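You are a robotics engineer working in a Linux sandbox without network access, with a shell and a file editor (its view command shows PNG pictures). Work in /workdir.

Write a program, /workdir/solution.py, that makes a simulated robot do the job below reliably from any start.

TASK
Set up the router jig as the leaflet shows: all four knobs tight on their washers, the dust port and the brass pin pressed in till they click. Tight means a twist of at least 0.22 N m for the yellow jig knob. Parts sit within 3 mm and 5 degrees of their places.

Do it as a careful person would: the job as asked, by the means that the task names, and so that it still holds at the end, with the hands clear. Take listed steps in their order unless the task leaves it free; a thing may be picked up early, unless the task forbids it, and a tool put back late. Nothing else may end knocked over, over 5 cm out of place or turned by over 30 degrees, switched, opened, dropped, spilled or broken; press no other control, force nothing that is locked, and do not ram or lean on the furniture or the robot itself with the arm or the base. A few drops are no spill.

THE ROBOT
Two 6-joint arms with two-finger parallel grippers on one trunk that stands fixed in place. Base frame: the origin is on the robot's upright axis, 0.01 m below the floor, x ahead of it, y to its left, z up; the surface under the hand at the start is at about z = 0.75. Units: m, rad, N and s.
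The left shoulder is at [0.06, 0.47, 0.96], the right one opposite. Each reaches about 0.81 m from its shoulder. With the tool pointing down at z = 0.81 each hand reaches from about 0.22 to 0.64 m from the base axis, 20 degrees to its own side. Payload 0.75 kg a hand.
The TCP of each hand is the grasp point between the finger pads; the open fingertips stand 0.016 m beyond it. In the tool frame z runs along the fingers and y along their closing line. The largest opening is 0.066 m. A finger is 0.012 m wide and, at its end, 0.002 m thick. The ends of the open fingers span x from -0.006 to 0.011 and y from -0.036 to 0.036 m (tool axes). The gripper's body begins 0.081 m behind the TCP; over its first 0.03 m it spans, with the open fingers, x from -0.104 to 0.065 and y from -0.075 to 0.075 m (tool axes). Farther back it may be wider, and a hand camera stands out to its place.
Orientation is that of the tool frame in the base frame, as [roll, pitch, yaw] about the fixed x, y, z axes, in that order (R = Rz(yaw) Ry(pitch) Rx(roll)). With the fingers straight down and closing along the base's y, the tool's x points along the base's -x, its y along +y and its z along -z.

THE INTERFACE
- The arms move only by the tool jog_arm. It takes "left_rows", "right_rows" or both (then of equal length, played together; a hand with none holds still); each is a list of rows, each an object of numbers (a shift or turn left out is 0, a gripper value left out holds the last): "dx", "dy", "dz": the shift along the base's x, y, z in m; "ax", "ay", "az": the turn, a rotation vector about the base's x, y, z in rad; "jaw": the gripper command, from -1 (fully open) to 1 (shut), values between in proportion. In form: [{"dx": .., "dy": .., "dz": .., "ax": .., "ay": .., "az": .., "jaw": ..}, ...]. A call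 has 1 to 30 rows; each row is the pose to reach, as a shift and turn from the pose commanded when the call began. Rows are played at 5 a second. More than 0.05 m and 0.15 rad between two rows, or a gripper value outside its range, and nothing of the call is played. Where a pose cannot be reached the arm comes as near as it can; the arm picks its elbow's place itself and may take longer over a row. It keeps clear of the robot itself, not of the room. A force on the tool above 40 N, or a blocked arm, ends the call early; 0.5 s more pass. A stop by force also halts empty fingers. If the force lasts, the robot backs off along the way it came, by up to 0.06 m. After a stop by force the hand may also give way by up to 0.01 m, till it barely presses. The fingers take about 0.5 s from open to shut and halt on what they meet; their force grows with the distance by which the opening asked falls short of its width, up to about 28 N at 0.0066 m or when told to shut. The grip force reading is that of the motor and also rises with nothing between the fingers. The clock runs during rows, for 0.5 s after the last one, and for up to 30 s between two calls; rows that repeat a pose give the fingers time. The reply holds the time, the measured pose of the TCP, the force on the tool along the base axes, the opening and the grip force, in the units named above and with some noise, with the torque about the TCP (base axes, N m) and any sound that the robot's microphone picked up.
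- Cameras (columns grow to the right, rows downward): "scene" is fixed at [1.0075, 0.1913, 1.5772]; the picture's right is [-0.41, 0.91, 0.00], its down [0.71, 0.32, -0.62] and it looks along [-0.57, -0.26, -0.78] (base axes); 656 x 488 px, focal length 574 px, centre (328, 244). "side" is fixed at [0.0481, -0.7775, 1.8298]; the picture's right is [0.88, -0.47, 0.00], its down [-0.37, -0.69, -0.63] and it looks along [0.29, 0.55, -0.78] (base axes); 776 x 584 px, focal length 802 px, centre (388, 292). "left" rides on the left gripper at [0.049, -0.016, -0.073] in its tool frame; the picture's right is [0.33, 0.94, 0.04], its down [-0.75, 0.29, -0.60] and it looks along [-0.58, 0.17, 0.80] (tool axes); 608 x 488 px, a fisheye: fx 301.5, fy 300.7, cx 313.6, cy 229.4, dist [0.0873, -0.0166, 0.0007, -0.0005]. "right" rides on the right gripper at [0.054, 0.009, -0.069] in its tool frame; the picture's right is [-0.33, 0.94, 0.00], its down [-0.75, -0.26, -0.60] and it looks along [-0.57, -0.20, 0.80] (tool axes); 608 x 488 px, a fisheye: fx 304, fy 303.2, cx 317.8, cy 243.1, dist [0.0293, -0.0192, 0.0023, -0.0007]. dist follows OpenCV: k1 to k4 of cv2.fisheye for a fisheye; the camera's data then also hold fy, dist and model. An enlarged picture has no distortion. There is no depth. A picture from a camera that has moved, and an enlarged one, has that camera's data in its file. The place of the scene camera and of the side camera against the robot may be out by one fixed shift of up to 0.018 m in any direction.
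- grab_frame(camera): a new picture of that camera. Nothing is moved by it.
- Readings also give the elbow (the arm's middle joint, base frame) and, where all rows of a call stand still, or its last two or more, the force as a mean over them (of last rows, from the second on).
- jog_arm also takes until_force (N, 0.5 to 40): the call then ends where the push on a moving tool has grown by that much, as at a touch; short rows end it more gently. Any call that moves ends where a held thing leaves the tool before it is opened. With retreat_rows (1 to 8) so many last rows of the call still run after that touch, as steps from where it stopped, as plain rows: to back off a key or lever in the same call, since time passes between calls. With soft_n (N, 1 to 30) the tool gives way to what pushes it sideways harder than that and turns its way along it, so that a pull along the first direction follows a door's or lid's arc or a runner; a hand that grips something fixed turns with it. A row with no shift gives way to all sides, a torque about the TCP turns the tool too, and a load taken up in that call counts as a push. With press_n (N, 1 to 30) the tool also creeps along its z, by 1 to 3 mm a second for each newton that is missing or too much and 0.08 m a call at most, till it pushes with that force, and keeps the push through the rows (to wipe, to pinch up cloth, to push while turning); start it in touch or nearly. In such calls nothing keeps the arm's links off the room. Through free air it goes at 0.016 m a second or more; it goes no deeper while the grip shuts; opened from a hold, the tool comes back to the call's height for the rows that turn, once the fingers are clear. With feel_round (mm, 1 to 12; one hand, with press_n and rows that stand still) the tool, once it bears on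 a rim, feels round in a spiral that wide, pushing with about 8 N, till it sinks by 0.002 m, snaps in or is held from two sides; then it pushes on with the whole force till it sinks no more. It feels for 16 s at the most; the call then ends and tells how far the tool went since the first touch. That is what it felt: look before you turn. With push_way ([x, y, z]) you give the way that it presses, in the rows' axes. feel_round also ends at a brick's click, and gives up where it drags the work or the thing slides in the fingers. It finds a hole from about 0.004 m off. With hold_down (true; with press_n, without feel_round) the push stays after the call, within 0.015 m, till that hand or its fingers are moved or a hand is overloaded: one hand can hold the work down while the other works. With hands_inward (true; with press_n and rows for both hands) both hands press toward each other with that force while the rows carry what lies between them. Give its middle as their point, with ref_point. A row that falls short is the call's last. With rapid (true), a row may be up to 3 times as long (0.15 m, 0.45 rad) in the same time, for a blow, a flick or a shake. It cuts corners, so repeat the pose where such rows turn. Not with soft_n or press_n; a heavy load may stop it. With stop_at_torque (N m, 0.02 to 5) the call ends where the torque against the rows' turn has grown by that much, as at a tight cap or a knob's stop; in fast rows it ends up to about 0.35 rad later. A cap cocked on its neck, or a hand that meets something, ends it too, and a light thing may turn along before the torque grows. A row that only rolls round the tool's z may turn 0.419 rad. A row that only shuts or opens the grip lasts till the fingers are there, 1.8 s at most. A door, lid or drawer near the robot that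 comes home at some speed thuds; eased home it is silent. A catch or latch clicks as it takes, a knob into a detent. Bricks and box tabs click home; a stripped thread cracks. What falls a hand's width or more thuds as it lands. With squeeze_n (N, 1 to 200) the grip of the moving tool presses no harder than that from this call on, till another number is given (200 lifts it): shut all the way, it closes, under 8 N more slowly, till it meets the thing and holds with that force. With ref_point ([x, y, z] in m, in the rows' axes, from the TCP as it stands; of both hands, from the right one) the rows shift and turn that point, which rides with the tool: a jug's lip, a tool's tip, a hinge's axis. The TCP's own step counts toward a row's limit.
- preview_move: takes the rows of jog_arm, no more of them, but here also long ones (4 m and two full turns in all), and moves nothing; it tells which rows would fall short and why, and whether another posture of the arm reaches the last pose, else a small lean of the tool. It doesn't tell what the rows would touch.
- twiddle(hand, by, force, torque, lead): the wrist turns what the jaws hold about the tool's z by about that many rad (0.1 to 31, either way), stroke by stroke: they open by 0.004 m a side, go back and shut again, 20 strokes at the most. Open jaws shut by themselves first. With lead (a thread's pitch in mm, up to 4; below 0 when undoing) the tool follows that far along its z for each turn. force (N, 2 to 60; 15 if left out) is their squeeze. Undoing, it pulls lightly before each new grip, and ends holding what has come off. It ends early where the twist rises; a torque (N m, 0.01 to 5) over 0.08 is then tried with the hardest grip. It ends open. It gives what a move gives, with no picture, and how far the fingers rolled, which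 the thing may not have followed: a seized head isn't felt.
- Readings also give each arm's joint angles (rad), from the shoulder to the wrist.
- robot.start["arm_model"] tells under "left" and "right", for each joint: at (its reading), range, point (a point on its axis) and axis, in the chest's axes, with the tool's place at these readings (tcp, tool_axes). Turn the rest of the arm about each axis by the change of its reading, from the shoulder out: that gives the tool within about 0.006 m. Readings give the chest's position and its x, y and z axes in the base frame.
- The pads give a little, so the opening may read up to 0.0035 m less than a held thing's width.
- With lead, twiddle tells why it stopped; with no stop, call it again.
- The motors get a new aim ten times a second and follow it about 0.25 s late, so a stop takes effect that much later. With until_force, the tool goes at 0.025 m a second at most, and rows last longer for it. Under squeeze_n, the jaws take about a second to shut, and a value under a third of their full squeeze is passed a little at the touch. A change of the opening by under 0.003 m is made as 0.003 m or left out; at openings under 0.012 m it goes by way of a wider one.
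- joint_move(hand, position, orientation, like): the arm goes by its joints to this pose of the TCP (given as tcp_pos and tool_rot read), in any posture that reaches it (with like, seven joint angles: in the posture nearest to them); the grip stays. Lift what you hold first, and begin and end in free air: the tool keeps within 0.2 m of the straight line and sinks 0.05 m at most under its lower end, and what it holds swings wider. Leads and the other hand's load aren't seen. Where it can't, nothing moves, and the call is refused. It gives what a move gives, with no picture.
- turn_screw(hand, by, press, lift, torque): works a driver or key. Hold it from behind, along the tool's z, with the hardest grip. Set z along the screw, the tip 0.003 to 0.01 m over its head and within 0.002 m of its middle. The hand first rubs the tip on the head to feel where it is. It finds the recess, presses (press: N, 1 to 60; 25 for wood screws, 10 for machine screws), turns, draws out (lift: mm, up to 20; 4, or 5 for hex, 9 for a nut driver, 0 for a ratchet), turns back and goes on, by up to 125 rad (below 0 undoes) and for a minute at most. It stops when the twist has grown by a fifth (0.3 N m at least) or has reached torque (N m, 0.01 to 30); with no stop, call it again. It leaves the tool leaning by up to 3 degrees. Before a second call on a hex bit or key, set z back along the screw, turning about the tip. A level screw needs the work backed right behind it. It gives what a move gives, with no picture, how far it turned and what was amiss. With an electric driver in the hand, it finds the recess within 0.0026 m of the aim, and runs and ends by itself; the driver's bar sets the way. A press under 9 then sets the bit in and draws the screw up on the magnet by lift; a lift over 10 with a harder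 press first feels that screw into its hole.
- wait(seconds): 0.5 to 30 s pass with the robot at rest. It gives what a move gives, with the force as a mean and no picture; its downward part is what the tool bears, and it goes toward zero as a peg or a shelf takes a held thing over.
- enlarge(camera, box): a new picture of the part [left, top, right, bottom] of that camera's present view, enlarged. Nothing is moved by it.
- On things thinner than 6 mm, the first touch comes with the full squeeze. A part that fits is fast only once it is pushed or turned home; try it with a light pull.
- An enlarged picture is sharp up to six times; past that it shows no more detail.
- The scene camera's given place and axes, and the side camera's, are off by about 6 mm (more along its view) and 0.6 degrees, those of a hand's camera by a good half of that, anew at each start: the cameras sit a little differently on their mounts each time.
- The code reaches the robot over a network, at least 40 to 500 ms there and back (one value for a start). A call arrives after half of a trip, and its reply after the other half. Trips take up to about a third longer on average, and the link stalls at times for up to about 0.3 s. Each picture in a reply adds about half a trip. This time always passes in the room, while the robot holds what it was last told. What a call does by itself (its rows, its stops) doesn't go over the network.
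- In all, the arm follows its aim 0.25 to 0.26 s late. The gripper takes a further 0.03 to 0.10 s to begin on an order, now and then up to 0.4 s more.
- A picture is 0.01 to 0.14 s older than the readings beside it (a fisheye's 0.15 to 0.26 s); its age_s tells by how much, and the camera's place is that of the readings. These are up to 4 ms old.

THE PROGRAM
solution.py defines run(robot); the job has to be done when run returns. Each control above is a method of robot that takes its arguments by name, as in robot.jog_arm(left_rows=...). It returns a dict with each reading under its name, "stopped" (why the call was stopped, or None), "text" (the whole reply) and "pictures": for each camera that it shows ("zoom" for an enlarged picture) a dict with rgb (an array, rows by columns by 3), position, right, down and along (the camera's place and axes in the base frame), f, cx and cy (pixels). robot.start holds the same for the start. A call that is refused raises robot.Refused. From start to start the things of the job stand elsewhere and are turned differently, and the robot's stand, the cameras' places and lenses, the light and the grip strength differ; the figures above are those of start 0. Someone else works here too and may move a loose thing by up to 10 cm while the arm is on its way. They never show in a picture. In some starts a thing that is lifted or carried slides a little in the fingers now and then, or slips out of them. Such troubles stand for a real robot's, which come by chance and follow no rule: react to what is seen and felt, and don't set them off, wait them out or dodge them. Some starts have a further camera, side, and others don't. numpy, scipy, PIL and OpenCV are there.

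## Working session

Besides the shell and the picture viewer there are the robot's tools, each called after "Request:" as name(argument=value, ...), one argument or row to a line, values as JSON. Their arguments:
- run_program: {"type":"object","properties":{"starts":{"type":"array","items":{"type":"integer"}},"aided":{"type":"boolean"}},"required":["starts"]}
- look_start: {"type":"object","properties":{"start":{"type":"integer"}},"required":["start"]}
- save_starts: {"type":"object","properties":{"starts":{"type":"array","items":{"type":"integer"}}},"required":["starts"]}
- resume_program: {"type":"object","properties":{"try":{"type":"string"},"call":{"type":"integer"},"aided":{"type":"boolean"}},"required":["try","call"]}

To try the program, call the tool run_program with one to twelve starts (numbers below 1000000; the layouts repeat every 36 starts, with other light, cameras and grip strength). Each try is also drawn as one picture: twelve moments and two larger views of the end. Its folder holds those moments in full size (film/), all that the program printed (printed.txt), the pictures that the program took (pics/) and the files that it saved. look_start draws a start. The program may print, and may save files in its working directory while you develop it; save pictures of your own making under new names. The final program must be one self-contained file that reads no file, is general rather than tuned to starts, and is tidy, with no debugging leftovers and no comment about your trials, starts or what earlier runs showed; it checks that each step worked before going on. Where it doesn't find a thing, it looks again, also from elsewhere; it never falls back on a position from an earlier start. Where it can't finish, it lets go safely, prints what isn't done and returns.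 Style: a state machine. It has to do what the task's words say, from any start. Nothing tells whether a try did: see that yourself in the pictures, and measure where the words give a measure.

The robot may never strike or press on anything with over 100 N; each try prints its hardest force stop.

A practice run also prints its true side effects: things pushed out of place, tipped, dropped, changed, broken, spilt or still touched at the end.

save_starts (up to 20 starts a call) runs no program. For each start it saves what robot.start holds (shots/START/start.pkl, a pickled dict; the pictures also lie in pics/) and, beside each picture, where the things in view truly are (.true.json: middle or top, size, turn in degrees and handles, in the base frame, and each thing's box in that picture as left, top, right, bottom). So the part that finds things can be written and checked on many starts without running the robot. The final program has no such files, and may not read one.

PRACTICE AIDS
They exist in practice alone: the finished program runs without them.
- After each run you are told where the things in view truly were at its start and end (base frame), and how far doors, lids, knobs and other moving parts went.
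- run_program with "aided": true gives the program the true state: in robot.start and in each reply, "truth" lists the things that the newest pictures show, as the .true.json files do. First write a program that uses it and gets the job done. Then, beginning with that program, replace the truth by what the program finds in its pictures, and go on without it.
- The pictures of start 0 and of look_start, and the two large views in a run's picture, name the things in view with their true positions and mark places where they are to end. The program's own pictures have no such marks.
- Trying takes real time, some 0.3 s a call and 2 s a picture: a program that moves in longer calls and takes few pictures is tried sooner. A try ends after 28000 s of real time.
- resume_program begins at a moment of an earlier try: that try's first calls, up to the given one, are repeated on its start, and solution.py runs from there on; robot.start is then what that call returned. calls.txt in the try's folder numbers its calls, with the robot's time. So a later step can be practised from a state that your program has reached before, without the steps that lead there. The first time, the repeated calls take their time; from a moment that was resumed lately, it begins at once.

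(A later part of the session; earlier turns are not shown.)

```bash
cd /workdir && wc -l src/*.py && ls exp tmp | head -100 && df -h /workdir | tail -1
```

```text
   121 src/a_geom.py
   150 src/b_shapes.py
   235 src/c_parts.py
   222 src/d_vision.py
   102 src/d_w_find.py
    51 src/e_kin.py
   311 src/f_arm.py
   112 src/g_room.py
   130 src/h_site.py
   240 src/j_plan.py
   129 src/k_drag.py
   486 src/l_hands.py
   316 src/m_job.py
  2605 total
exp:
build.sh
dev.py
e1.py
e2.py
e3.py
e4.py
e5.py
e6.py
e7.py
ed.py
fitbase.py
fitfinger.py
fitparts.py
fr.py
head.py
ins.py
kin.py
kin2.py
kn.py
lay.py
lay2.py
m.py
mk.sh
mock.py
prs.py
skip.py
sum.py
x.py

tmp:
a.png
a0.png
a11.png
b.png
b0.jpg
b1.jpg
b2.jpg
b3.jpg
b4.jpg
b5.jpg
basefits.pkl
c.py
drift.py
e1.py
e2.py
e3.py
e4.py
e5.py
ed1.py
ed2.py
ed3.py
ed4.py
g1.py
g2.py
g3.py
gauge_cases.pkl
k.py
mock0.txt
mock1.txt
o.py
plan0.png
plan1.png
plan10.png
plan15.png
plan16.png
plan18.png
plan2.png
plan21.png
plan22.png
plan25.png
plan26.png
plan27.png
plan30.png
plan8.png
s0.png
s1.png
s2.png
sh_13_153.jpg
sh_13_154.jpg
sh_13_155.jpg
sh_13_158.jpg
sh_13_180.jpg
sh_13_181.jpg
sh_13_182.jpg
sh_13_183.jpg
sh_13_184.jpg
sh_13_185.jpg
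sh_13_61.jpg
sh_18_146.jpg
sh_18_40.jpg
sh_18_74.jpg
sh_18_88.jpg
sh_1_109.jpg
sh_1_114.jpg
sh_1_17.jpg
sh_1_25.jpg
sh_1_43.jpg
sh_1_95.jpg
sh_2_1.jpg
/dev/vda        252G  5.7G   76G   7% /
```

```bash
cd /workdir && cat src/m_job.py
```

```text
# ---------------------------------------------------------------- the job as a state machine

WORK_CENTRE = np.array([0.5, 0.0, 0.75])
PARTS = (FENCE, COMB, KNOB, WASHER, PORT, PIN)

State = enum.Enum("State", "CALIBRATE SEARCH CHOOSE PULL NUDGE TAKE CARRY PRESS TIGHTEN CHECK RECOVER FINISH END")


class Job:
    """Each state has a method of its name that does one step, checks it and returns the next state."""

    def __init__(self, robot):
        self.robot = robot
        self.arms = [Arm(robot, "left"), Arm(robot, "right")]
        self.site = self.hands = None
        self.seat = self.planner = self.move = self.sweep = None
        self.stuck = []
        self.pulls = self.nudges = self.searches = self.setbacks = self.clicks_before = 0

    def run(self, state=State.CALIBRATE):
        for steps in itertools.count():
            try:
                state = getattr(self, state.name.lower())()
            except (Setback, self.robot.Refused) as trouble:
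                print(f"Setback in {state.name}: {trouble}")
                state = State.RECOVER
            if state is State.END:
                return
            if steps > 320:
                state = State.FINISH

    @property
    def clicks(self):
        return sum(arm.clicks for arm in self.arms)

    @property
    def relief(self):
        return self.site.relief() if self.site else Relief(0.87, [PLATFORM] + backdrop(flat([0.61, 0, WORK_CENTRE[2]])))

    def overview(self, arm, calibration):
        """Pictures of the arm's side of the table, and of further places till one shows the base; and its fit."""
        views, fingers = [], []
        for x, y in ((-0.06, 0.36), (0.0, 0.12), (-0.1, 0.0), (0.05, -0.15), (0.13, 0.03)):
            face(arm, patch(WORK_CENTRE + [x, -y * arm.chain.side, 0], 0.15), 0.38, self.relief, self.setbacks)
            views.append(arm.look())
            fingers.append(arm.look(apply(arm.tool, np.concatenate(finger_shape(WIDEST).clouds[::2])), 0.01))
            fit = find_base(views, WORK_CENTRE, calibration.scale) if len(views) > 2 else None
            if fit and fit.support > 0.7:
                calibration.see_fingers(arm, fingers)
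                return views, fit
        raise Setback(f"the base doesn't show to the {arm.name} camera")

    def calibrate(self):
        """Finds the base and the board, and by pictures of the base how each arm and camera truly stands."""
        calibration, relief, overviews = Calibration(self.arms), self.relief, []
        for arm in self.arms:
            park(arm, relief)
        for arm in self.arms:
            views, fit = self.overview(arm, calibration)
            base = flat(np.r_[fit.T[:2, 3], WORK_CENTRE[2] + BASE_HEIGHT * MM], heading(fit.T[:, 0]))
            shape = shape_of(BASE, calibration.scale)
            for tool in tour(arm, apply(base, shape.inner[::7]), relief, 10):
                travel(arm, tool, relief)
                calibration.see_base(arm.look(apply(base, shape.points), 0.035), base)
            park(arm, relief)
            overviews += views
        base = calibration.solve()
        overviews = [view.source[0].view(*view.source[1:]) for view in overviews]
        board = find_board(overviews, base, calibration.scale, shape.solids.at(base, 2 * MM))
        if board.support < 0.35:
            raise Setback("the parts board doesn't show")
        self.site = Site(calibration.scale, board.T, base)
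        self.hands = Hands(self.arms, self.site)
        return State.SEARCH

    def search(self):
        """Looks for a part that got lost, else for all that are missing; in each sweep from elsewhere."""
        site = self.site
        lost, site.lost = site.lost, None
        kinds = [lost.kind] if lost else PARTS
        for sweep in range(3):
            variety = sweep + 3 * self.searches * (sweep > 0)
            across = (-0.1, 0.1) if sweep != 1 else (-0.17, 0.0, 0.17)
            spots = list(apply(site.board, lattice(np.linspace(-0.36, 0.36, 4 + sweep % 2), across, (0,))))
            spots.sort(key=lambda spot: spot[1])
            if lost:
                here = np.r_[lost.T[:2, 3], site.board[2, 3]]
                spots = sorted(spots + [here], key=lambda spot: norm(spot - here))[:3 + 4 * sweep]
            if sweep and self.seat:
                spots += [site.base[:3, 3] + EZ * (sweep - 1) * 0.028]
            doubtful = [(1, lost.kind, lost.T)] if lost else []
            for spot in spots:
                if any(map(site.missing, kinds)):
                    with contextlib.suppress(Setback):
                        doubtful += self.hands.scan(kinds, spot, variety)
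            for _, kind, T in sorted(doubtful, key=lambda sighting: -sighting[0])[:10]:
                if site.missing(kind):
                    with contextlib.suppress(Setback):
                        self.hands.confirm(kind, T, variety)
            if not any(map(site.missing, kinds)):
                return State.CHOOSE
        self.searches += 1
        return State.CHOOSE

    def plan(self, parts, seat=None, keep_off=(), picks=Planner.picks):
        """Settles on the easiest way to take one of the parts to the seat, or out of the way."""
        options = []
        for part in parts:
            planner = Planner(self.site, self.arms, part, seat, keep_off)
            moves = picks(planner, part.T)
            if moves:
                move = moves[min(5 * max(part.failures + part.takes // 2 - 1, 0), len(moves) - 1)]
                options.append((move.cost + 3 * part.failures, planner, move))
        if options:
            _, self.planner, self.move = min(options, key=lambda option: option[0])
        return bool(options)

    def draw_nearer(self, seats, arms):
        """The next state on the way to having these seats within these arms' reach; None if moving is of no use."""
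        mover = Mover(self.site, self.arms, seats, arms, self.stuck)
        pulls, parts = mover.plan() if self.pulls < 14 else ([], [])
        if parts and self.plan(parts, keep_off=mover.swept(pulls)):
            return State.TAKE
        if parts:
            self.stuck += parts
            return State.CHOOSE
        for length in range(len(pulls[0].places) if pulls else 0, 1, -1):
            self.sweep = mover.grips(pulls[0].seat, pulls[0].places[:length])
            if self.sweep:
                return State.PULL
        return None

    def choose(self):
        """Decides what the next seat needs."""
        site = self.site
        todo = [seat for seat in site.seats if not seat.done]
        if not todo:
            return State.FINISH
        self.seat = seat = todo[0]
        if seat.part:
            return State.CHECK
        parts = [part for part in site.loose if part.kind is seat.kind]
        if not parts:
            return State.SEARCH if self.searches < 4 else State.FINISH
        urgent = [s for s in todo if s.kind in (PIN, FENCE)] or todo
        beyond = [overreach(site, self.arms, place_of(site.base), s) for s in ([seat] if seat.kind is PORT else urgent)]
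        state = self.draw_nearer(urgent, self.arms) if max(beyond) > 0.012 else None
        return state or (State.TAKE if self.plan(parts, seat) else self.make_way(parts, todo))

    def make_way(self, parts, todo):
        """The next state where none of these parts can be brought to the seat as things lie."""
        site, seat = self.site, self.seat
        for part in parts:
            middle = site.middle(part.kind, part.T)
            others = [(lengths(apply(p.T, site.shape(p.kind).points) - middle).min(), p) for p in site.loose if p is not part]
            for gap, other in sorted(others, key=lambda other: other[0]):
                if gap < 0.1 and self.plan([other], keep_off=[ring(circle(0.11, middle[:2]), 1)]):
                    return State.TAKE
        part = min(parts, key=lambda part: part.failures)
        arm = self.hands.nearest_arm(part.T[:3, 3])
        self.planner = Planner(site, self.arms, part, seat)
        self.sweep = arm, None if self.planner.any_picks(part.T) or self.nudges > 5 else self.planner.nudge(arm)
        if self.sweep[1] is not None:
            return State.NUDGE
        state = self.draw_nearer(todo, self.arms) or self.draw_nearer([seat], [arm])
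        if state:
            return state
        if part.takes < 6 and self.plan(parts, seat, picks=Planner.any_picks):
            return State.TAKE
        site.lose(part)
        raise Setback(f"there is no way to bring the {seat.kind.name} to its place")

    def pull(self):
        self.pulls += 1
        self.hands.pull(*self.sweep)
        return State.CHOOSE

    def nudge(self):
        self.nudges += 1
        self.hands.nudge(*self.sweep)
        self.site.lose(self.planner.part)
        return State.SEARCH

    def take(self):
        part, move = self.planner.part, self.move
        middle = self.site.middle(part.kind, part.T)
        part.failures += 1
        change = self.hands.approach(part, move)
        as_planned = norm((apply(change, middle) - middle)[:2]) < 7 * MM and norm(rotvec(change)) < 0.15
        if part.failures < 4 and not (as_planned and move.arm.reaches(change @ move.T @ move.grasp, -RESERVE / 2)):
            return State.CHOOSE
        self.hands.take(part, move, change)
        part.failures -= 1
        part.takes += 1
        return State.CARRY

    def carry(self):
        """Takes the held part to its seat, or to a place from which it can be taken better."""
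        hands, seat = self.hands, self.seat
        T, opening, final = self.planner.destination(hands.arm, hands.grasp)
        if not final:
            hands.put(T, opening)
            return State.SEARCH if self.site.lost else State.CHOOSE
        self.clicks_before = self.clicks
        hands.insert(seat, T)
        seat.part = hands.release(opening)
        self.site.loose.remove(seat.part)
        hands.rise()
        return State.CHECK

    def press(self):
        self.hands.press(self.seat)
        self.seat.fast = True
        return State.CHECK

    def tighten(self):
        hands, seat = self.hands, self.seat
        top = self.site.goal(seat)[:3, 3] + EZ * 0.06
        hands.use(min(self.arms, key=lambda arm: norm(arm.chain.shoulder - top)))
        hands.go(pose(top, DOWN), KNOB_OPENING)
        for _ in range(14):
            seat.fast = hands.stroke(hands.regrip(seat))
            hands.arm.grip(KNOB_OPENING)
            if seat.fast:
                hands.rise()
                return State.CHECK
        raise Setback("the knob doesn't get tight")

    def check(self):
        """Looks whether the part sits in its place, and what it still needs."""
        hands, seat, kind = self.hands, self.seat, self.seat.kind
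        fastening = State.PRESS if kind.crown else State.TIGHTEN if kind is KNOB else None
        sightings = []
        for variety in range(4):
            if variety:
                targets = apply(self.site.goal(seat), self.site.shape(kind).inner[::5])
                face(hands.arm, targets, 0.2, self.relief, variety + seat.setbacks)
            T = hands.inspect(seat)
            if T is None:
                continue
            if fastening and not seat.fast:
                return fastening
            if self.is_home(T):
                seat.done = True
                print(f"The {kind.name} is in its place.")
                return State.CHOOSE
            sightings.append(T)
            if fastening or len(sightings) > 1:
                break
        seat.fast = False
        if not sightings:
            self.site.lose(seat.part)
            seat.part = None
            raise Setback(f"the {kind.name} is not in its place")
        if not fastening:
            self.site.loose.append(Part(kind, sightings[0]))
            seat.part = None
        raise Setback(f"the {kind.name} is not down yet")

    def is_home(self, T):
        """Tells whether a part at T is down in the seat; one that wasn't heard to click has to show it plainly."""
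        height = self.hands.offset(self.seat, T)[2]
        if not self.seat.kind.crown:
            return height < (4 if self.seat.kind.sides == 1 else 2.2) * MM
        if self.clicks > self.clicks_before:
            return height < 3.5 * MM
        return height < 1.2 * MM and tilt_of(T) < 0.05 and self.seat.setbacks > 1

    def recover(self):
        """Gets clear after a setback, lays down what is held, and takes stock."""
        hands, seat = self.hands, self.seat
        self.setbacks += 1
        if seat:
            seat.setbacks += 1
        if self.setbacks > (40 if hands else 3) or (seat and seat.setbacks > 12):
            return State.FINISH
        if not hands:
            return State.CALIBRATE
        if hands.part and hands.arm.width < 4 * MM:
            self.site.lose(hands.release(0.02))
        if hands.part:
            self.lay_down()
        else:
            hands.arm.grip(max(hands.arm.opening, hands.arm.width + 0.012))
            hands.rise(0.04)
        hands.find_base_again()
        return State.SEARCH if self.site.lost else State.CHOOSE

    def lay_down(self):
        """Sets the held part on the board: properly if that can be done, else as it lies in the fingers."""
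        hands, part = self.hands, self.hands.part
        hands.lift()
        with contextlib.suppress(Setback):
            hands.see_held()
        part.failures += 1
        planner = Planner(self.site, self.arms, part, self.planner.seat)
        hands.put(*planner.destination(hands.arm, hands.grasp, allow_seat=False)[:2])

    def finish(self):
        """Lets go of what is held, clears the hands away and tells what isn't done."""
        steps = [functools.partial(park, arm, self.relief) for arm in self.arms]
        if self.hands and self.hands.part:
            steps.insert(0, self.lay_down)
        for step in steps:
            try:
                step()
            except (Setback, self.robot.Refused) as trouble:
                print(f"Setback in FINISH: {trouble}")
        undone = [seat.kind.name for seat in (self.site.seats if self.site else seats_in_order()) if not seat.done]
        print("Not done: " + ", ".join(undone) if undone else "The jig is set up.")
        return State.END


def run(robot):
    Job(robot).run()
```

```bash
cd /workdir && cat src/j_plan.py
```

```text
# ---------------------------------------------------------------- choosing grasps and places

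HOP = 6.0
MOST_LEAN = 58 * DEG
SKEWS = lattice((0, -10, 10, -20, 20), (0, -6, 6, -12, 12)) * DEG
FINGER_GAPS = ((5.5 * MM, 4, 0.0), (4.0 * MM, 2, 1.5), (2.8 * MM, 0, 4.0))


def alike(T, sides):
    """The poses that differ from T only by a turn that leaves the part looking the same."""
    return T @ flat((0, 0, 0), np.arange(sides) * 2 * np.pi / sides)


def settled(kind, T):
    """A round part that lies on its side is turned so that its x points up."""
    if kind.sides == ROUND and abs(T[2, 2]) < 0.97:
        return T @ flat((0, 0, 0), heading(T[2, :2]))
    return T


def tool_costs(arm, tools, width, relief, rise=0.0):
    """How awkward each tool pose is, infinite where it can't be taken, and the opening to come with."""
    shape, tools = tools.shape[:-2], tools.reshape(-1, 4, 4)
    costs, openings = np.full(len(tools), np.inf), np.zeros(len(tools))
    wrists = lengths(tools[:, :3, 3] - tools[:, :3, 2] * WRIST - arm.chain.shoulder)
    index = np.flatnonzero((-tools[:, 2, 2] >= np.cos(MOST_LEAN)) & (np.abs(tools[:, 2, 1]) < 0.3) & (wrists < 0.61))
    q = arm.joints(np.array([tools[index], shifted(tools[index], EZ * (rise + 8 * MM))]))
    margin = np.minimum(q - LOWEST, HIGHEST - q).min((0, 2))
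    index, q, margin = index[margin > 0], q[0, margin > 0], margin[margin > 0]
    base = (1.5 * (1 - tools[index, 2, 2] ** 2) + 6 * np.abs(tools[index, 2, 1]) + 3 * np.exp(-margin / 0.07)
            + 0.1 * np.abs(q[:, 3]) + 0.05 * np.abs(q[:, 5]))
    for gap, wider, extra in FINGER_GAPS:
        opening = min(width + 2 * gap, WIDEST)
        todo = costs[index] > base + extra
        room = relief.room(tools[index[todo]], opening, wider=wider)
        cost = np.where(room > -2 * MM, base[todo] + extra + np.maximum(-room, 0) / MM, np.inf)
        better = cost < costs[index[todo]]
        costs[index[todo][better]], openings[index[todo][better]] = cost[better], opening
    return costs.reshape(shape), openings.reshape(shape)


def pressing(site, arms, seat, spot, opening):
    """The arm, the tool's pose and the point of its tips with which to press at a spot, as upright as can be.

    A pinch closes across the arm's reach, where the arm gives most, and so keeps the part from tipping that way."""
    lean, yaw = lattice(np.array([0, -6, 6, -10, 10, -14, 14, -18, 18, -24, 24, -30, 30]), np.arange(24) * 15).T * DEG
    rotations, pinched = spin(EZ, yaw) @ spin(EY, lean) @ DOWN, seat.kind.crown[1] > 0
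    corner = np.sign(rotations[:, 2, :1].round(3)) * (not pinched)
    points = (np.array([np.mean(TIP_EDGE), 0, TIP]) + corner * EX * 4.5) * MM
    tools = pose(spot - (rotations @ points[..., None])[..., 0], rotations)
    costs = np.array([tool_costs(arm, tools, opening, site.relief([seat]), 0.013)[0] + 6 * np.abs(lean)
                      + 3 * pinched * np.abs(rotations[:, :, 1] @ unit(spot - arm.chain.shoulder)) for arm in arms])
    a, k = np.unravel_index(costs.argmin(), costs.shape)
    if np.isinf(costs[a, k]):
        raise Setback("no arm can press there")
    return arms[a], tools[k], points[k]


@dataclass
class Move:
    """A grasp of one arm on a part, with the part's pose as it will be in the shut fingers."""
    cost: float
    arm: Arm
    T: np.ndarray
    grasp: np.ndarray
    opening: float
    width: float


class Planner:
    """Finds how a part gets to its seat, or out of the way, with as few put-downs as can be."""

    def __init__(self, site, arms, part, seat=None, keep_off=()):
        self.site, self.arms, self.part, self.seat, self.kind = site, arms, part, seat, part.kind
        self.keep_off = list(keep_off)
        self.relief = site.relief(without=[part])
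        self.grasps, self.widths, self.extra = grasps_of(self.kind, site.scale)

    def costs(self, arm, tools, widths, rise=0.0):
        """The costs and the openings of tool poses in rows, with a width for each column."""
        costs, openings = np.zeros((2, *tools.shape[:-2]))
        for width in np.unique(widths):
            same = np.equal(widths, width)
            costs[..., same], openings[..., same] = tool_costs(arm, tools[..., same, :, :], width, self.relief, rise)
        return costs, openings

    def table(self, arm, poses, rise=0.0):
        """The cost of each grasp on the part at the best one of each group of poses."""
        return self.costs(arm, poses[..., None, :, :] @ self.grasps, self.widths, rise)[0].min(-2) + self.extra

    @property
    def goals(self):
        """The part's poses in its seat, and how far above them it has to come."""
        return alike(self.site.goal(self.seat), ROUND if self.kind.sides > 1 else 1), self.seat.depth * self.site.unit

    def rests(self):
        """Free level places on the board or just before it, each as a group of equal poses, and their costs."""
        site, kind, shape = self.site, self.kind, self.site.shape(self.kind)
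        upright, rest = kind.lies[0][2, 2] > 0.9, lying(shape, kind.lies[0], np.zeros(3))
        turns = 1 if upright and kind.sides > 1 else 24 if kind is FENCE else 12
        step = 0.015 if kind is FENCE else 0.025 if turns == 1 else 0.035
        x, y, yaw = lattice(np.arange(-0.39, 0.391, step), np.arange(-0.21, 0.22, step), np.arange(turns) / turns).T
        poses = site.board @ flat(np.c_[x, y, 0 * x] * site.scale, yaw * 2 * np.pi) @ rest
        probes = shape.points[::max(1, len(shape.points) // 80)]
        core = apply(inv(site.board) @ poses, probes * (0.7 if kind is FENCE else 1.0))
        inside = (np.abs(core[..., :2]) < np.array([412, 157]) * site.unit).all((1, 2))
        before = (turns == 1) & (np.abs(y) > 0.19) & (poses[:, 0, 3] > 0.285) & (poses[:, 0, 3] < site.board[0, 3])
        poses = np.r_[poses[inside], shifted(poses[before], -EZ * BOARD_HEIGHT * site.unit)]
        points, banned = apply(poses, probes), Relief(0, self.keep_off)
        levels = np.repeat([site.board[2, 3], site.table], [inside.sum(), before.sum()])
        free = [(self.relief.height(points, gap).max(1) < levels + MM) & (banned.height(points, gap).max(1) == 0)
                for gap in (8, 24)]
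        costs = 1.5 * ~free[1] + 2 * (levels == site.table) + 2 * lengths(poses[:, :2, 3] - self.part.T[:2, 3])
        chosen = np.random.default_rng(self.part.failures + self.part.takes // 3).permutation(np.flatnonzero(free[0]))[:500]
        return poses[chosen, None] @ alike(np.eye(4), ROUND // 2 if turns == 1 else 1), costs[chosen]

    def onward(self):
        """What is left to pay from each resting place, and from each arm's each grasp if it is put down."""
        poses, place_costs = self.rests
        if not len(poses):
            return place_costs, [np.full(len(self.grasps), np.inf) for _ in self.arms]
        tables = [self.table(arm, poses) for arm in self.arms]
        direct = [self.table(arm, *self.goals) for arm in self.arms] if self.seat else None
        left, by_grasp = place_costs, direct
        for _ in range(3 if self.seat else 1):
            if self.seat:
                left = place_costs + HOP + np.min([(t + g).min(1) for t, g in zip(tables, by_grasp)], axis=0)
            via = [(table + left[:, None]).min(0) for table in tables]
            by_grasp = np.minimum(direct, via) if self.seat else via
        return left, via

    def skewed(self, poses, yaw, roll):
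        """The grasps' tool poses with the line of the pinch turned and tilted, their widths and their costs."""
        tools = poses[:, None] @ self.grasps
        pads = apply(tools, PAD_CENTRE[None])[..., 0, :]
        frames = flat(pads, np.arctan2(tools[..., 1, 1], tools[..., 0, 1]))
        tools = frames @ pose(rotation=spin(EZ, yaw) @ spin(EY, roll)) @ np.linalg.inv(frames) @ tools
        top = apply(poses[0], self.site.shape(self.kind).corners)[:, 2].max()
        shallow = np.maximum(pads[..., 2] + self.widths / 2 * np.sin(abs(roll)) - top, 0) / MM
        widths = self.widths / np.cos(yaw) + 0.016 * np.tan(abs(yaw))
        return tools, widths, self.extra + shallow ** 2 / 3 + 15 * (abs(yaw) + abs(roll))

    def picks(self, T):
        """The ways to take the part up from T, the best first."""
        poses = alike(settled(self.kind, T), self.kind.sides)
        rests = [self.table(arm, *self.goals) if self.seat else np.inf for arm in self.arms]
        moves = self.moves(poses, SKEWS[:1], rests)
        if not moves or moves[0].cost > HOP + 2:
            moves = self.moves(poses, SKEWS, [np.minimum(rest, via) for rest, via in zip(rests, self.onward[1])])
        return moves

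    def any_picks(self, T):
        """The ways to take the part up at all, those first after which it can be let go most nearly as it should lie."""
        from_above = -self.grasps[:, :3, 2] @ self.kind.lies[0][2]
        return self.moves(alike(settled(self.kind, T), self.kind.sides), SKEWS, [20 * (1 - from_above)] * len(self.arms))

    def moves(self, poses, skews, rests):
        moves = []
        for skew, (arm, rest) in itertools.product(skews, zip(self.arms, rests)):
            tools, widths, extra = self.skewed(poses, *skew)
            costs, openings = self.costs(arm, tools, widths)
            totals = costs + extra + rest + np.maximum(widths + 4 * MM - WIDEST, 0) / MM
            for v, g in zip(*np.unravel_index(np.argsort(totals, axis=None)[:20], totals.shape)):
                if np.isfinite(totals[v, g]):
                    grasp = inv(poses[v]) @ tools[v, g]
                    moves.append(Move(totals[v, g], arm, poses[v], grasp, openings[v, g], self.widths[g]))
        return sorted(moves, key=lambda move: move.cost)

    def pushes(self):
        """Straight pushes on the part's sides: the spots that the fingertips pass, and the part's pose at each."""
        site, T = self.site, self.part.T
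        frame, half = flat(site.middle(self.kind, T), heading(T[:, 0])), np.ptp(site.shape(self.kind).corners, axis=0) / 2
        for side, aside, slant in lattice(np.arange(4) * np.pi / 2, (-0.7, 0, 0.7), (-0.35, 0, 0.35)):
            contact = apply(frame, (level(side + np.pi / 2) * aside - level(side)) * half)
            step, poses = level(heading(T[:, 0]) + side + slant) * 4 * MM, [T]
            while len(poses) < 16 and abs(rotvec(poses[-1] @ inv(T))[2] - slant) < 0.45:
                spot = contact + step * (len(poses) - 1)
                lever = spot - site.middle(self.kind, poses[-1])
                angle = np.cross(lever, step)[2] / (half[:2] @ half[:2] / 3 + lever @ lever)
                poses.append(shifted(turned(poses[-1], spin(EZ, angle), spot), step))
            yield contact + np.outer(np.arange(-4, len(poses) - 1), step), np.array([T] * 3 + poses)

    def nudge(self, arm):
        """The tool's poses along the push with shut fingers after which the arm can best take the part; or None."""
        swing, lean, flip = lattice((-0.3, 0, 0.3), np.arange(0, 56, 5) * DEG, (0, np.pi)).T
        outward = heading(self.part.T[:3, 3] - arm.chain.shoulder)
        rotations = spin(EZ, outward + swing) @ spin(EY, -lean) @ spin(EZ, flip) @ DOWN
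        around, options = self.site.relief(), [(np.inf, None)]
        for spots, poses in self.pushes():
            tools = pose(spots[:, None] - rotations @ [np.mean(TIP_EDGE), 0, TIP] * MM, rotations)
            room = self.relief.room(tools.reshape(-1, 4, 4), 4 * MM).reshape(len(spots), -1, 1)
            tools = shifted(tools, np.minimum(1.5 * MM - room, 3 * MM) * EZ)
            costs = tool_costs(arm, tools, 0, self.relief)[0]
            costs[0] = tool_costs(arm, tools[0], 0, around)[0]
            skews = (self.skewed(poses, yaw, 0) for yaw in np.unique(SKEWS[:, 0]))
            after = np.min([(self.costs(arm, *skew[:2])[0] + skew[2]).min(1) for skew in skews], axis=0)
            totals = np.maximum.accumulate(costs)[6:] + (after[5:-1] + after[6:])[:, None]
            k, r = np.unravel_index(totals.argmin(), totals.shape) if totals.size else (0, 0)
            options.append((totals.min(initial=np.inf), tools[:k + 7, r]))
        return min(options, key=lambda option: option[0])[1]

    def hidden(self, arm, T, grasp):
        """The share of the held part at T that other things hide from the hand's camera."""
        points = apply(T, self.site.shape(self.kind).inner)
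        return self.site.solids([self.part]).hide((T @ grasp @ arm.mount)[:3, 3], points).mean() ** 2

    def destination(self, arm, grasp, allow_seat=True):
        """Where to take the part that is held so: its pose, the opening to leave with, and whether it is the seat."""
        best, widths = (np.inf, None, None, False), [arm.width + 1.5 * MM]
        if self.seat and allow_seat:
            goals, rise = self.goals
            costs, openings = self.costs(arm, goals[:, None] @ grasp, widths, rise)
            for k in np.flatnonzero(np.isfinite(costs)):
                costs[k] += 20 * self.hidden(arm, shifted(goals[k], EZ * rise), grasp) - 2 * max(self.part.takes - 2, 0)
            best = (costs.min(), goals[costs.argmin()], openings.flat[costs.argmin()], True)
        if best[0] > HOP + 2 and len(self.rests[0]):
            poses = alike(self.rests[0][:, :1], ROUND if self.kind.sides > 1 else 1)
            costs, openings = self.costs(arm, poses[:, :, None] @ grasp, widths)
            costs = costs[..., 0] + np.minimum(self.onward[0], 60 + self.rests[1])[:, None]
            k = np.unravel_index(costs.argmin(), costs.shape)
            best = min(best, (costs[k], poses[k], openings[k][0], False), key=lambda option: option[0])
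        return best[1:] if np.isfinite(best[0]) else (*self.makeshift(arm, grasp), False)

    def makeshift(self, arm, grasp):
        """The pose nearest to a proper rest in which the part can be let go, and the opening for that."""
        rests = self.rests[0][np.argsort(np.minimum(self.onward[0], 60 + self.rests[1]))[:120], 0]
        rests = alike(rests[:, None], min(self.kind.sides, 12)).reshape(-1, 4, 4)
        spots = self.site.foot(self.kind, rests)
        for tilt, height in itertools.product((0, 10, 20, 35, 50, 70, 90), (0, 0.005, 0.012)):
            tips = [spin(level(way * DEG), tilt * DEG) for way in range(0, 360, 45 if tilt else 360)]
            poses = np.concatenate([lying(self.site.shape(self.kind), tip @ rests[:, :3, :3], spots + EZ * height)
                                    for tip in tips])
            costs, openings = self.costs(arm, poses[:, None] @ grasp, [arm.width])
            if np.isfinite(costs.min(initial=np.inf)):
                return poses[costs.argmin()], openings.flat[costs.argmin()]
        raise Setback(f"there is no room to lay the {self.kind.name} down")
```

```bash
cd /workdir && cat src/k_drag.py && cat tmp/t5.py tmp/t4.py exp/mk.sh exp/build.sh exp/skip.py
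```

```text
# ---------------------------------------------------------------- planning how to draw the base within reach

EASY_REACH = 0.565
LEEWAY = {PIN: (0, 0.06), FENCE: (0.12, 0), PORT: (0, 0.08), COMB: (0.1, 0), WASHER: (0, 0.06), KNOB: (0, 0)}
GYRATION = 0.11
PULL_STEP = 0.0125


def in_frames(places, points):
    """The points' x and y in each of the level frames given by x, y and yaw."""
    dx, dy = np.moveaxis(points[:, :2] - places[..., None, :2], -1, 0)
    cos, sin = np.cos(places[..., 2:]), np.sin(places[..., 2:])
    return np.stack([cos * dx + sin * dy, cos * dy - sin * dx], -1)


def overreach(site, arms, places, seat):
    """How far a seat lies beyond easy reach with the base at these places.

    A leaning hand gains some reach: along the base for the long parts, any way for the round ones."""
    along, around = LEEWAY[seat.kind]
    shoulders = in_frames(places, np.array([arm.chain.shoulder for arm in arms]))
    offsets = np.maximum(np.abs(shoulders - np.array(seat.spot[:2]) * site.unit) - [along, 0], 0)
    return np.maximum(lengths(offsets).min(-1) - around - EASY_REACH, 0)


def place_of(T):
    return np.array([T[0, 3], T[1, 3], heading(T[:, 0])])


def dragged(places, stud, shifts):
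    """Where the base gets to when one of its studs is drawn by a small shift."""
    lever = (spin(EZ, places[..., 2]) @ np.r_[stud, 0])[..., :2]
    across = lever[..., ::-1] * [-1, 1]
    turn = (across * shifts).sum(-1, keepdims=True) / (GYRATION ** 2 + stud @ stud)
    return places + np.concatenate([shifts - turn * across, turn], -1)


@dataclass
class Pull:
    """One pull at a stud: the base's places on the way."""
    seat: Seat
    places: np.ndarray


class Mover:
    """Finds a few pulls at the studs that bring the seats within reach, and the parts that are in the way."""

    def __init__(self, site, arms, urgent, reaching, fixed):
        self.site, self.arms, self.urgent, self.reaching = site, arms, urgent, reaching
        self.half = site.shape(BASE).corners.max(0)[:2]
        self.start = place_of(site.base)
        self.things = [apply(p.T, site.shape(p.kind).points[::len(site.shape(p.kind).points) // 40 + 1]) for p in site.loose]
        self.things += site.clouds()[:2]
        self.tolls = np.array([1000 if p in fixed else 12 if p.kind is FENCE else 2.5 for p in site.loose] + [1000] * 2)
        self.margins = np.minimum(self.gaps(self.start) - 2 * MM, 0.012)
        self.overhang_limit = np.maximum(self.overhang(self.start) + 3 * MM, 0.008)

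    def gaps(self, places):
        return np.stack([(np.abs(in_frames(places, points)) - self.half).max(-1).min(-1) for points in self.things], -1)

    def overhang(self, places):
        corners = apply(inv(self.site.board) @ flat(places * [1, 1, 0], places[..., 2]), self.site.shape(BASE).clouds[0][:4])
        extent = np.concatenate([corners[..., :2], -corners[..., :2]], -1).max(-2)
        return extent - np.tile(self.site.shape(BOARD).corners.max(0)[:2], 2)

    def shortfall(self, places):
        return (500 * sum(overreach(self.site, self.reaching, places, seat) for seat in self.urgent)
                + 8 * sum(overreach(self.site, self.arms, places, seat) for seat in self.site.seats if not seat.done))

    def grips(self, seat, places):
        """The best arm and tool poses for holding this stud through these places; None if there are none."""
        site, relief = self.site, self.site.relief(without=[BASE])
        while seat.under and not seat.under.part:
            seat = Seat(seat.kind, (*seat.spot[:2], seat.under.spot[2]), 0, seat.under.under)
        point = np.add(seat.spot, (0, 0, 4)) * site.unit
        grasps = np.concatenate([pinches(point, spin(EZ, yaw * DEG), np.arange(-50, 51, 10) * DEG) for yaw in range(0, 180, 15)])
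        tools = flat(np.c_[places[:, :2], np.full(len(places), site.base[2, 3])], places[:, 2])[:, None] @ grasps
        options, askew = [], (1 - (tools[:, :, :3, 1] @ unit((tools[-1] - tools[0])[:, :3, 3].mean(0))) ** 2).mean(0)
        for arm in self.arms:
            first = tool_costs(arm, tools[0], 0.014, relief, rise=0.015)[0]
            last = tool_costs(arm, tools[-1], 0.014, Relief(0, [PLATFORM]), rise=0.015)[0]
            costs = np.where(np.abs(arm.joints(tools[0]) - arm.joints(tools[-1])).max(1) < 1.5, first + last + 6 * askew, np.inf)
            options.append((costs.min(), arm, tools[:, costs.argmin()]))
        cost, arm, tools = min(options, key=lambda option: option[0])
        return (arm, tools) if np.isfinite(cost) else None

    def plan(self):
        """The pulls, and the parts that have to go before them."""
        site = self.site
        studs = [s for s in site.seats if s.kind is KNOB and not s.part]
        ways = np.array([level(angle * DEG)[:2] for angle in range(0, 360, 15)]) * PULL_STEP
        shoulders = np.array([arm.chain.shoulder for arm in self.arms])
        beam = [(0.0, [], self.start, np.zeros(len(self.things), bool))]
        best = (self.shortfall(self.start) - 1, [], beam[0][3])
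        for _ in range(3):
            spent, histories, starts, hits = (np.array(c) if k != 1 else c for k, c in enumerate(zip(*beam)))
            found = []
            for seat in studs:
                if not histories[0] and not self.grips(seat, starts):
                    continue
                stud, trail = np.array(seat.spot[:2]) * site.unit, [np.repeat(starts[:, None], len(ways), 1)]
                for _ in range(8):
                    trail.append(dragged(trail[-1], stud, ways))
                trail = np.stack(trail, 2)
                hit = np.logical_or.accumulate(self.gaps(trail) < self.margins, axis=2) | hits[:, None, None]
                held = np.maximum.accumulate(lengths(in_frames(trail, shoulders) - stud), axis=2).min(-1) < 0.7
                fair = held & np.logical_and.accumulate((self.overhang(trail) <= self.overhang_limit).all(-1), axis=2)
                cost = spent[:, None, None] + 1 + 0.012 * seat.spot[2] + 5 * PULL_STEP * np.arange(9)
                total = np.where(fair, cost + hit @ self.tolls + self.shortfall(trail), np.inf)[..., 1:]
                for b, w, n in zip(*np.unravel_index(np.argsort(total, axis=None)[:300], total.shape)):
                    pulls = histories[b] + [Pull(seat, trail[b, w, :n + 2])]
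                    found.append((total[b, w, n], cost[b, 0, n + 1], pulls, trail[b, w, n + 1], hit[b, w, n + 1]))
            distinct = {}
            for option in sorted(found, key=lambda option: option[0]):
                if option[0] < 900:
                    distinct.setdefault(tuple(np.round(option[3] / [0.025, 0.025, 0.15])), option)
            options = list(distinct.values())[:24]
            if not options:
                break
            best = min(best, (options[0][0], options[0][2], options[0][4]), key=lambda option: option[0])
            beam = [option[1:] for option in options]
        return best[1], [part for part, hit in zip(site.loose, best[2]) if hit]

    def swept(self, pulls):
        """The room that the base takes up during these pulls."""
        corners = lattice(*[(-h - 0.015, h + 0.015) for h in self.half], (1,))
        return [apply(flat(place * [1, 1, 0], place[2]), corners) for pull in pulls for place in pull.places]

exec(open('/workdir/exp/dev.py').read())
J=loadstate('mock',8); site=J.site; p=site.lost; site.loose.append(p); arm=J.arms[0]; print(place_of(site.base))
site.set_base(flat([.42,-.02,0],-np.pi/2))
self=Planner(site,J.arms,p,J.seat)
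swing, lean, flip = lattice((-0.3, 0, 0.3), np.arange(0, 56, 5) * DEG, (0, np.pi)).T
outward = heading(self.part.T[:3, 3] - arm.chain.shoulder)
rotations = spin(EZ, outward + swing) @ spin(EY, -lean) @ spin(EZ, flip) @ DOWN
around=site.relief()
for spots, poses in self.pushes():
    tools = pose(spots[:, None] - rotations @ [np.mean(TIP_EDGE), 0, TIP] * MM, rotations)
    room = self.relief.room(tools.reshape(-1, 4, 4), 4 * MM).reshape(len(spots), -1, 1)
    tools = shifted(tools, np.minimum(1.5 * MM - room, 3 * MM) * EZ)
    costs = tool_costs(arm, tools, 0, self.relief)[0]; n0=np.isfinite(costs[0]).sum()
    costs[0] = tool_costs(arm, tools[0], 0, around)[0]
    skews = (self.skewed(poses, yaw, 0) for yaw in np.unique(SKEWS[:, 0]))
    after = np.min([(self.costs(arm, *skew[:2])[0] + skew[2]).min(1) for skew in skews], axis=0)
    if n0 or np.isfinite(after).any(): print((spots[[0,-1],:2]*1e3).round().tolist(),len(spots),'end',(site.middle(COMB,poses[-1])[:2]*1e3).round(),round(heading(poses[-1][:,0])/DEG),'start',n0,np.isfinite(costs[0]).sum(),'path',np.isfinite(np.maximum.accumulate(costs)).any(1).sum(),'after',np.flatnonzero(np.isfinite(after))[:1])
exec(open('/workdir/exp/dev.py').read())
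def cal(): pass
for s in sys.argv[1:]:
    J=loadstate('mock',s); site=J.site; print('==',s,J.seat.kind.name,J.seat.spot,'base',place_of(site.base)*[1e3,1e3,1/DEG],'over',overreach(site,J.arms,place_of(site.base),J.seat))
    if site.lost: site.loose.append(site.lost)
    if J.hands.part:
        P=J.planner; a=J.hands.arm; g=J.hands.grasp
        print(' held; cost',J.move.cost,'goal',why(a,P.goals[0]@g,a.width,P.relief,P.goals[1]),'rests',why(a,P.rests[0]@g,a.width,P.relief))
        continue
    for p in site.loose:
        if p.kind is J.seat.kind:
            P=Planner(site,J.arms,p,J.seat); poses=alike(settled(p.kind,p.T),p.kind.sides); a=min(J.arms,key=lambda a:norm(a.chain.shoulder-p.T[:3,3]))
            print(' pick',p.T[:2,3],why(a,np.array([P.skewed(poses,*k)[0] for k in SKEWS]),P.widths[0],P.relief))
    for a in J.arms: print(' goal',why(a,P.goals[0][:,None]@P.grasps,P.widths[0],P.relief,P.goals[1]),'rests ok',np.isfinite(P.table(a,P.rests[0]).min(1)).sum(),len(P.rests[0]))
    print(' both',np.all([np.isfinite(P.table(a,P.rests[0]).min(1)) for a in J.arms],0).sum())
#!/bin/bash
# exp/mk.sh SEED starts... : mock on two cores
cd /workdir; seed=$1; shift; A=(); B=(); k=0
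for s in "$@"; do if (( k++ % 2 )); then A+=($s); else B+=($s); fi; done
export OMP_NUM_THREADS=1; (python3 exp/mock.py $seed ${A[@]:-${B[0]}} & python3 exp/mock.py $seed ${B[@]}; wait) 2>&1 | cut -c1-120 | sed "s/\['The jig is set up.'\]/ok/"
#!/bin/bash
# usage: exp/build.sh [extra files...]  -> solution.py
cd /workdir; cat src/*.py "$@" > solution.py; python3 -m py_compile solution.py && wc -l solution.py

# dev: skip seats
S_=int(os.getcwd().split('start')[-1])
ONLY={}
@after(Job,'calibrate')
def _(r,self):
    if S_ in ONLY:
        for k,s in enumerate(self.site.seats): s.done=k not in ONLY[S_]
@after(Job,'recover')
def _(r,self):
    if self.seat and self.seat.setbacks>5 and not self.hands.part:
        print('SKIP',self.seat.kind.name); gone=[self.seat]
        for s in self.site.seats:
            if s is self.seat or s.under in gone: s.done=True; gone.append(s)
```

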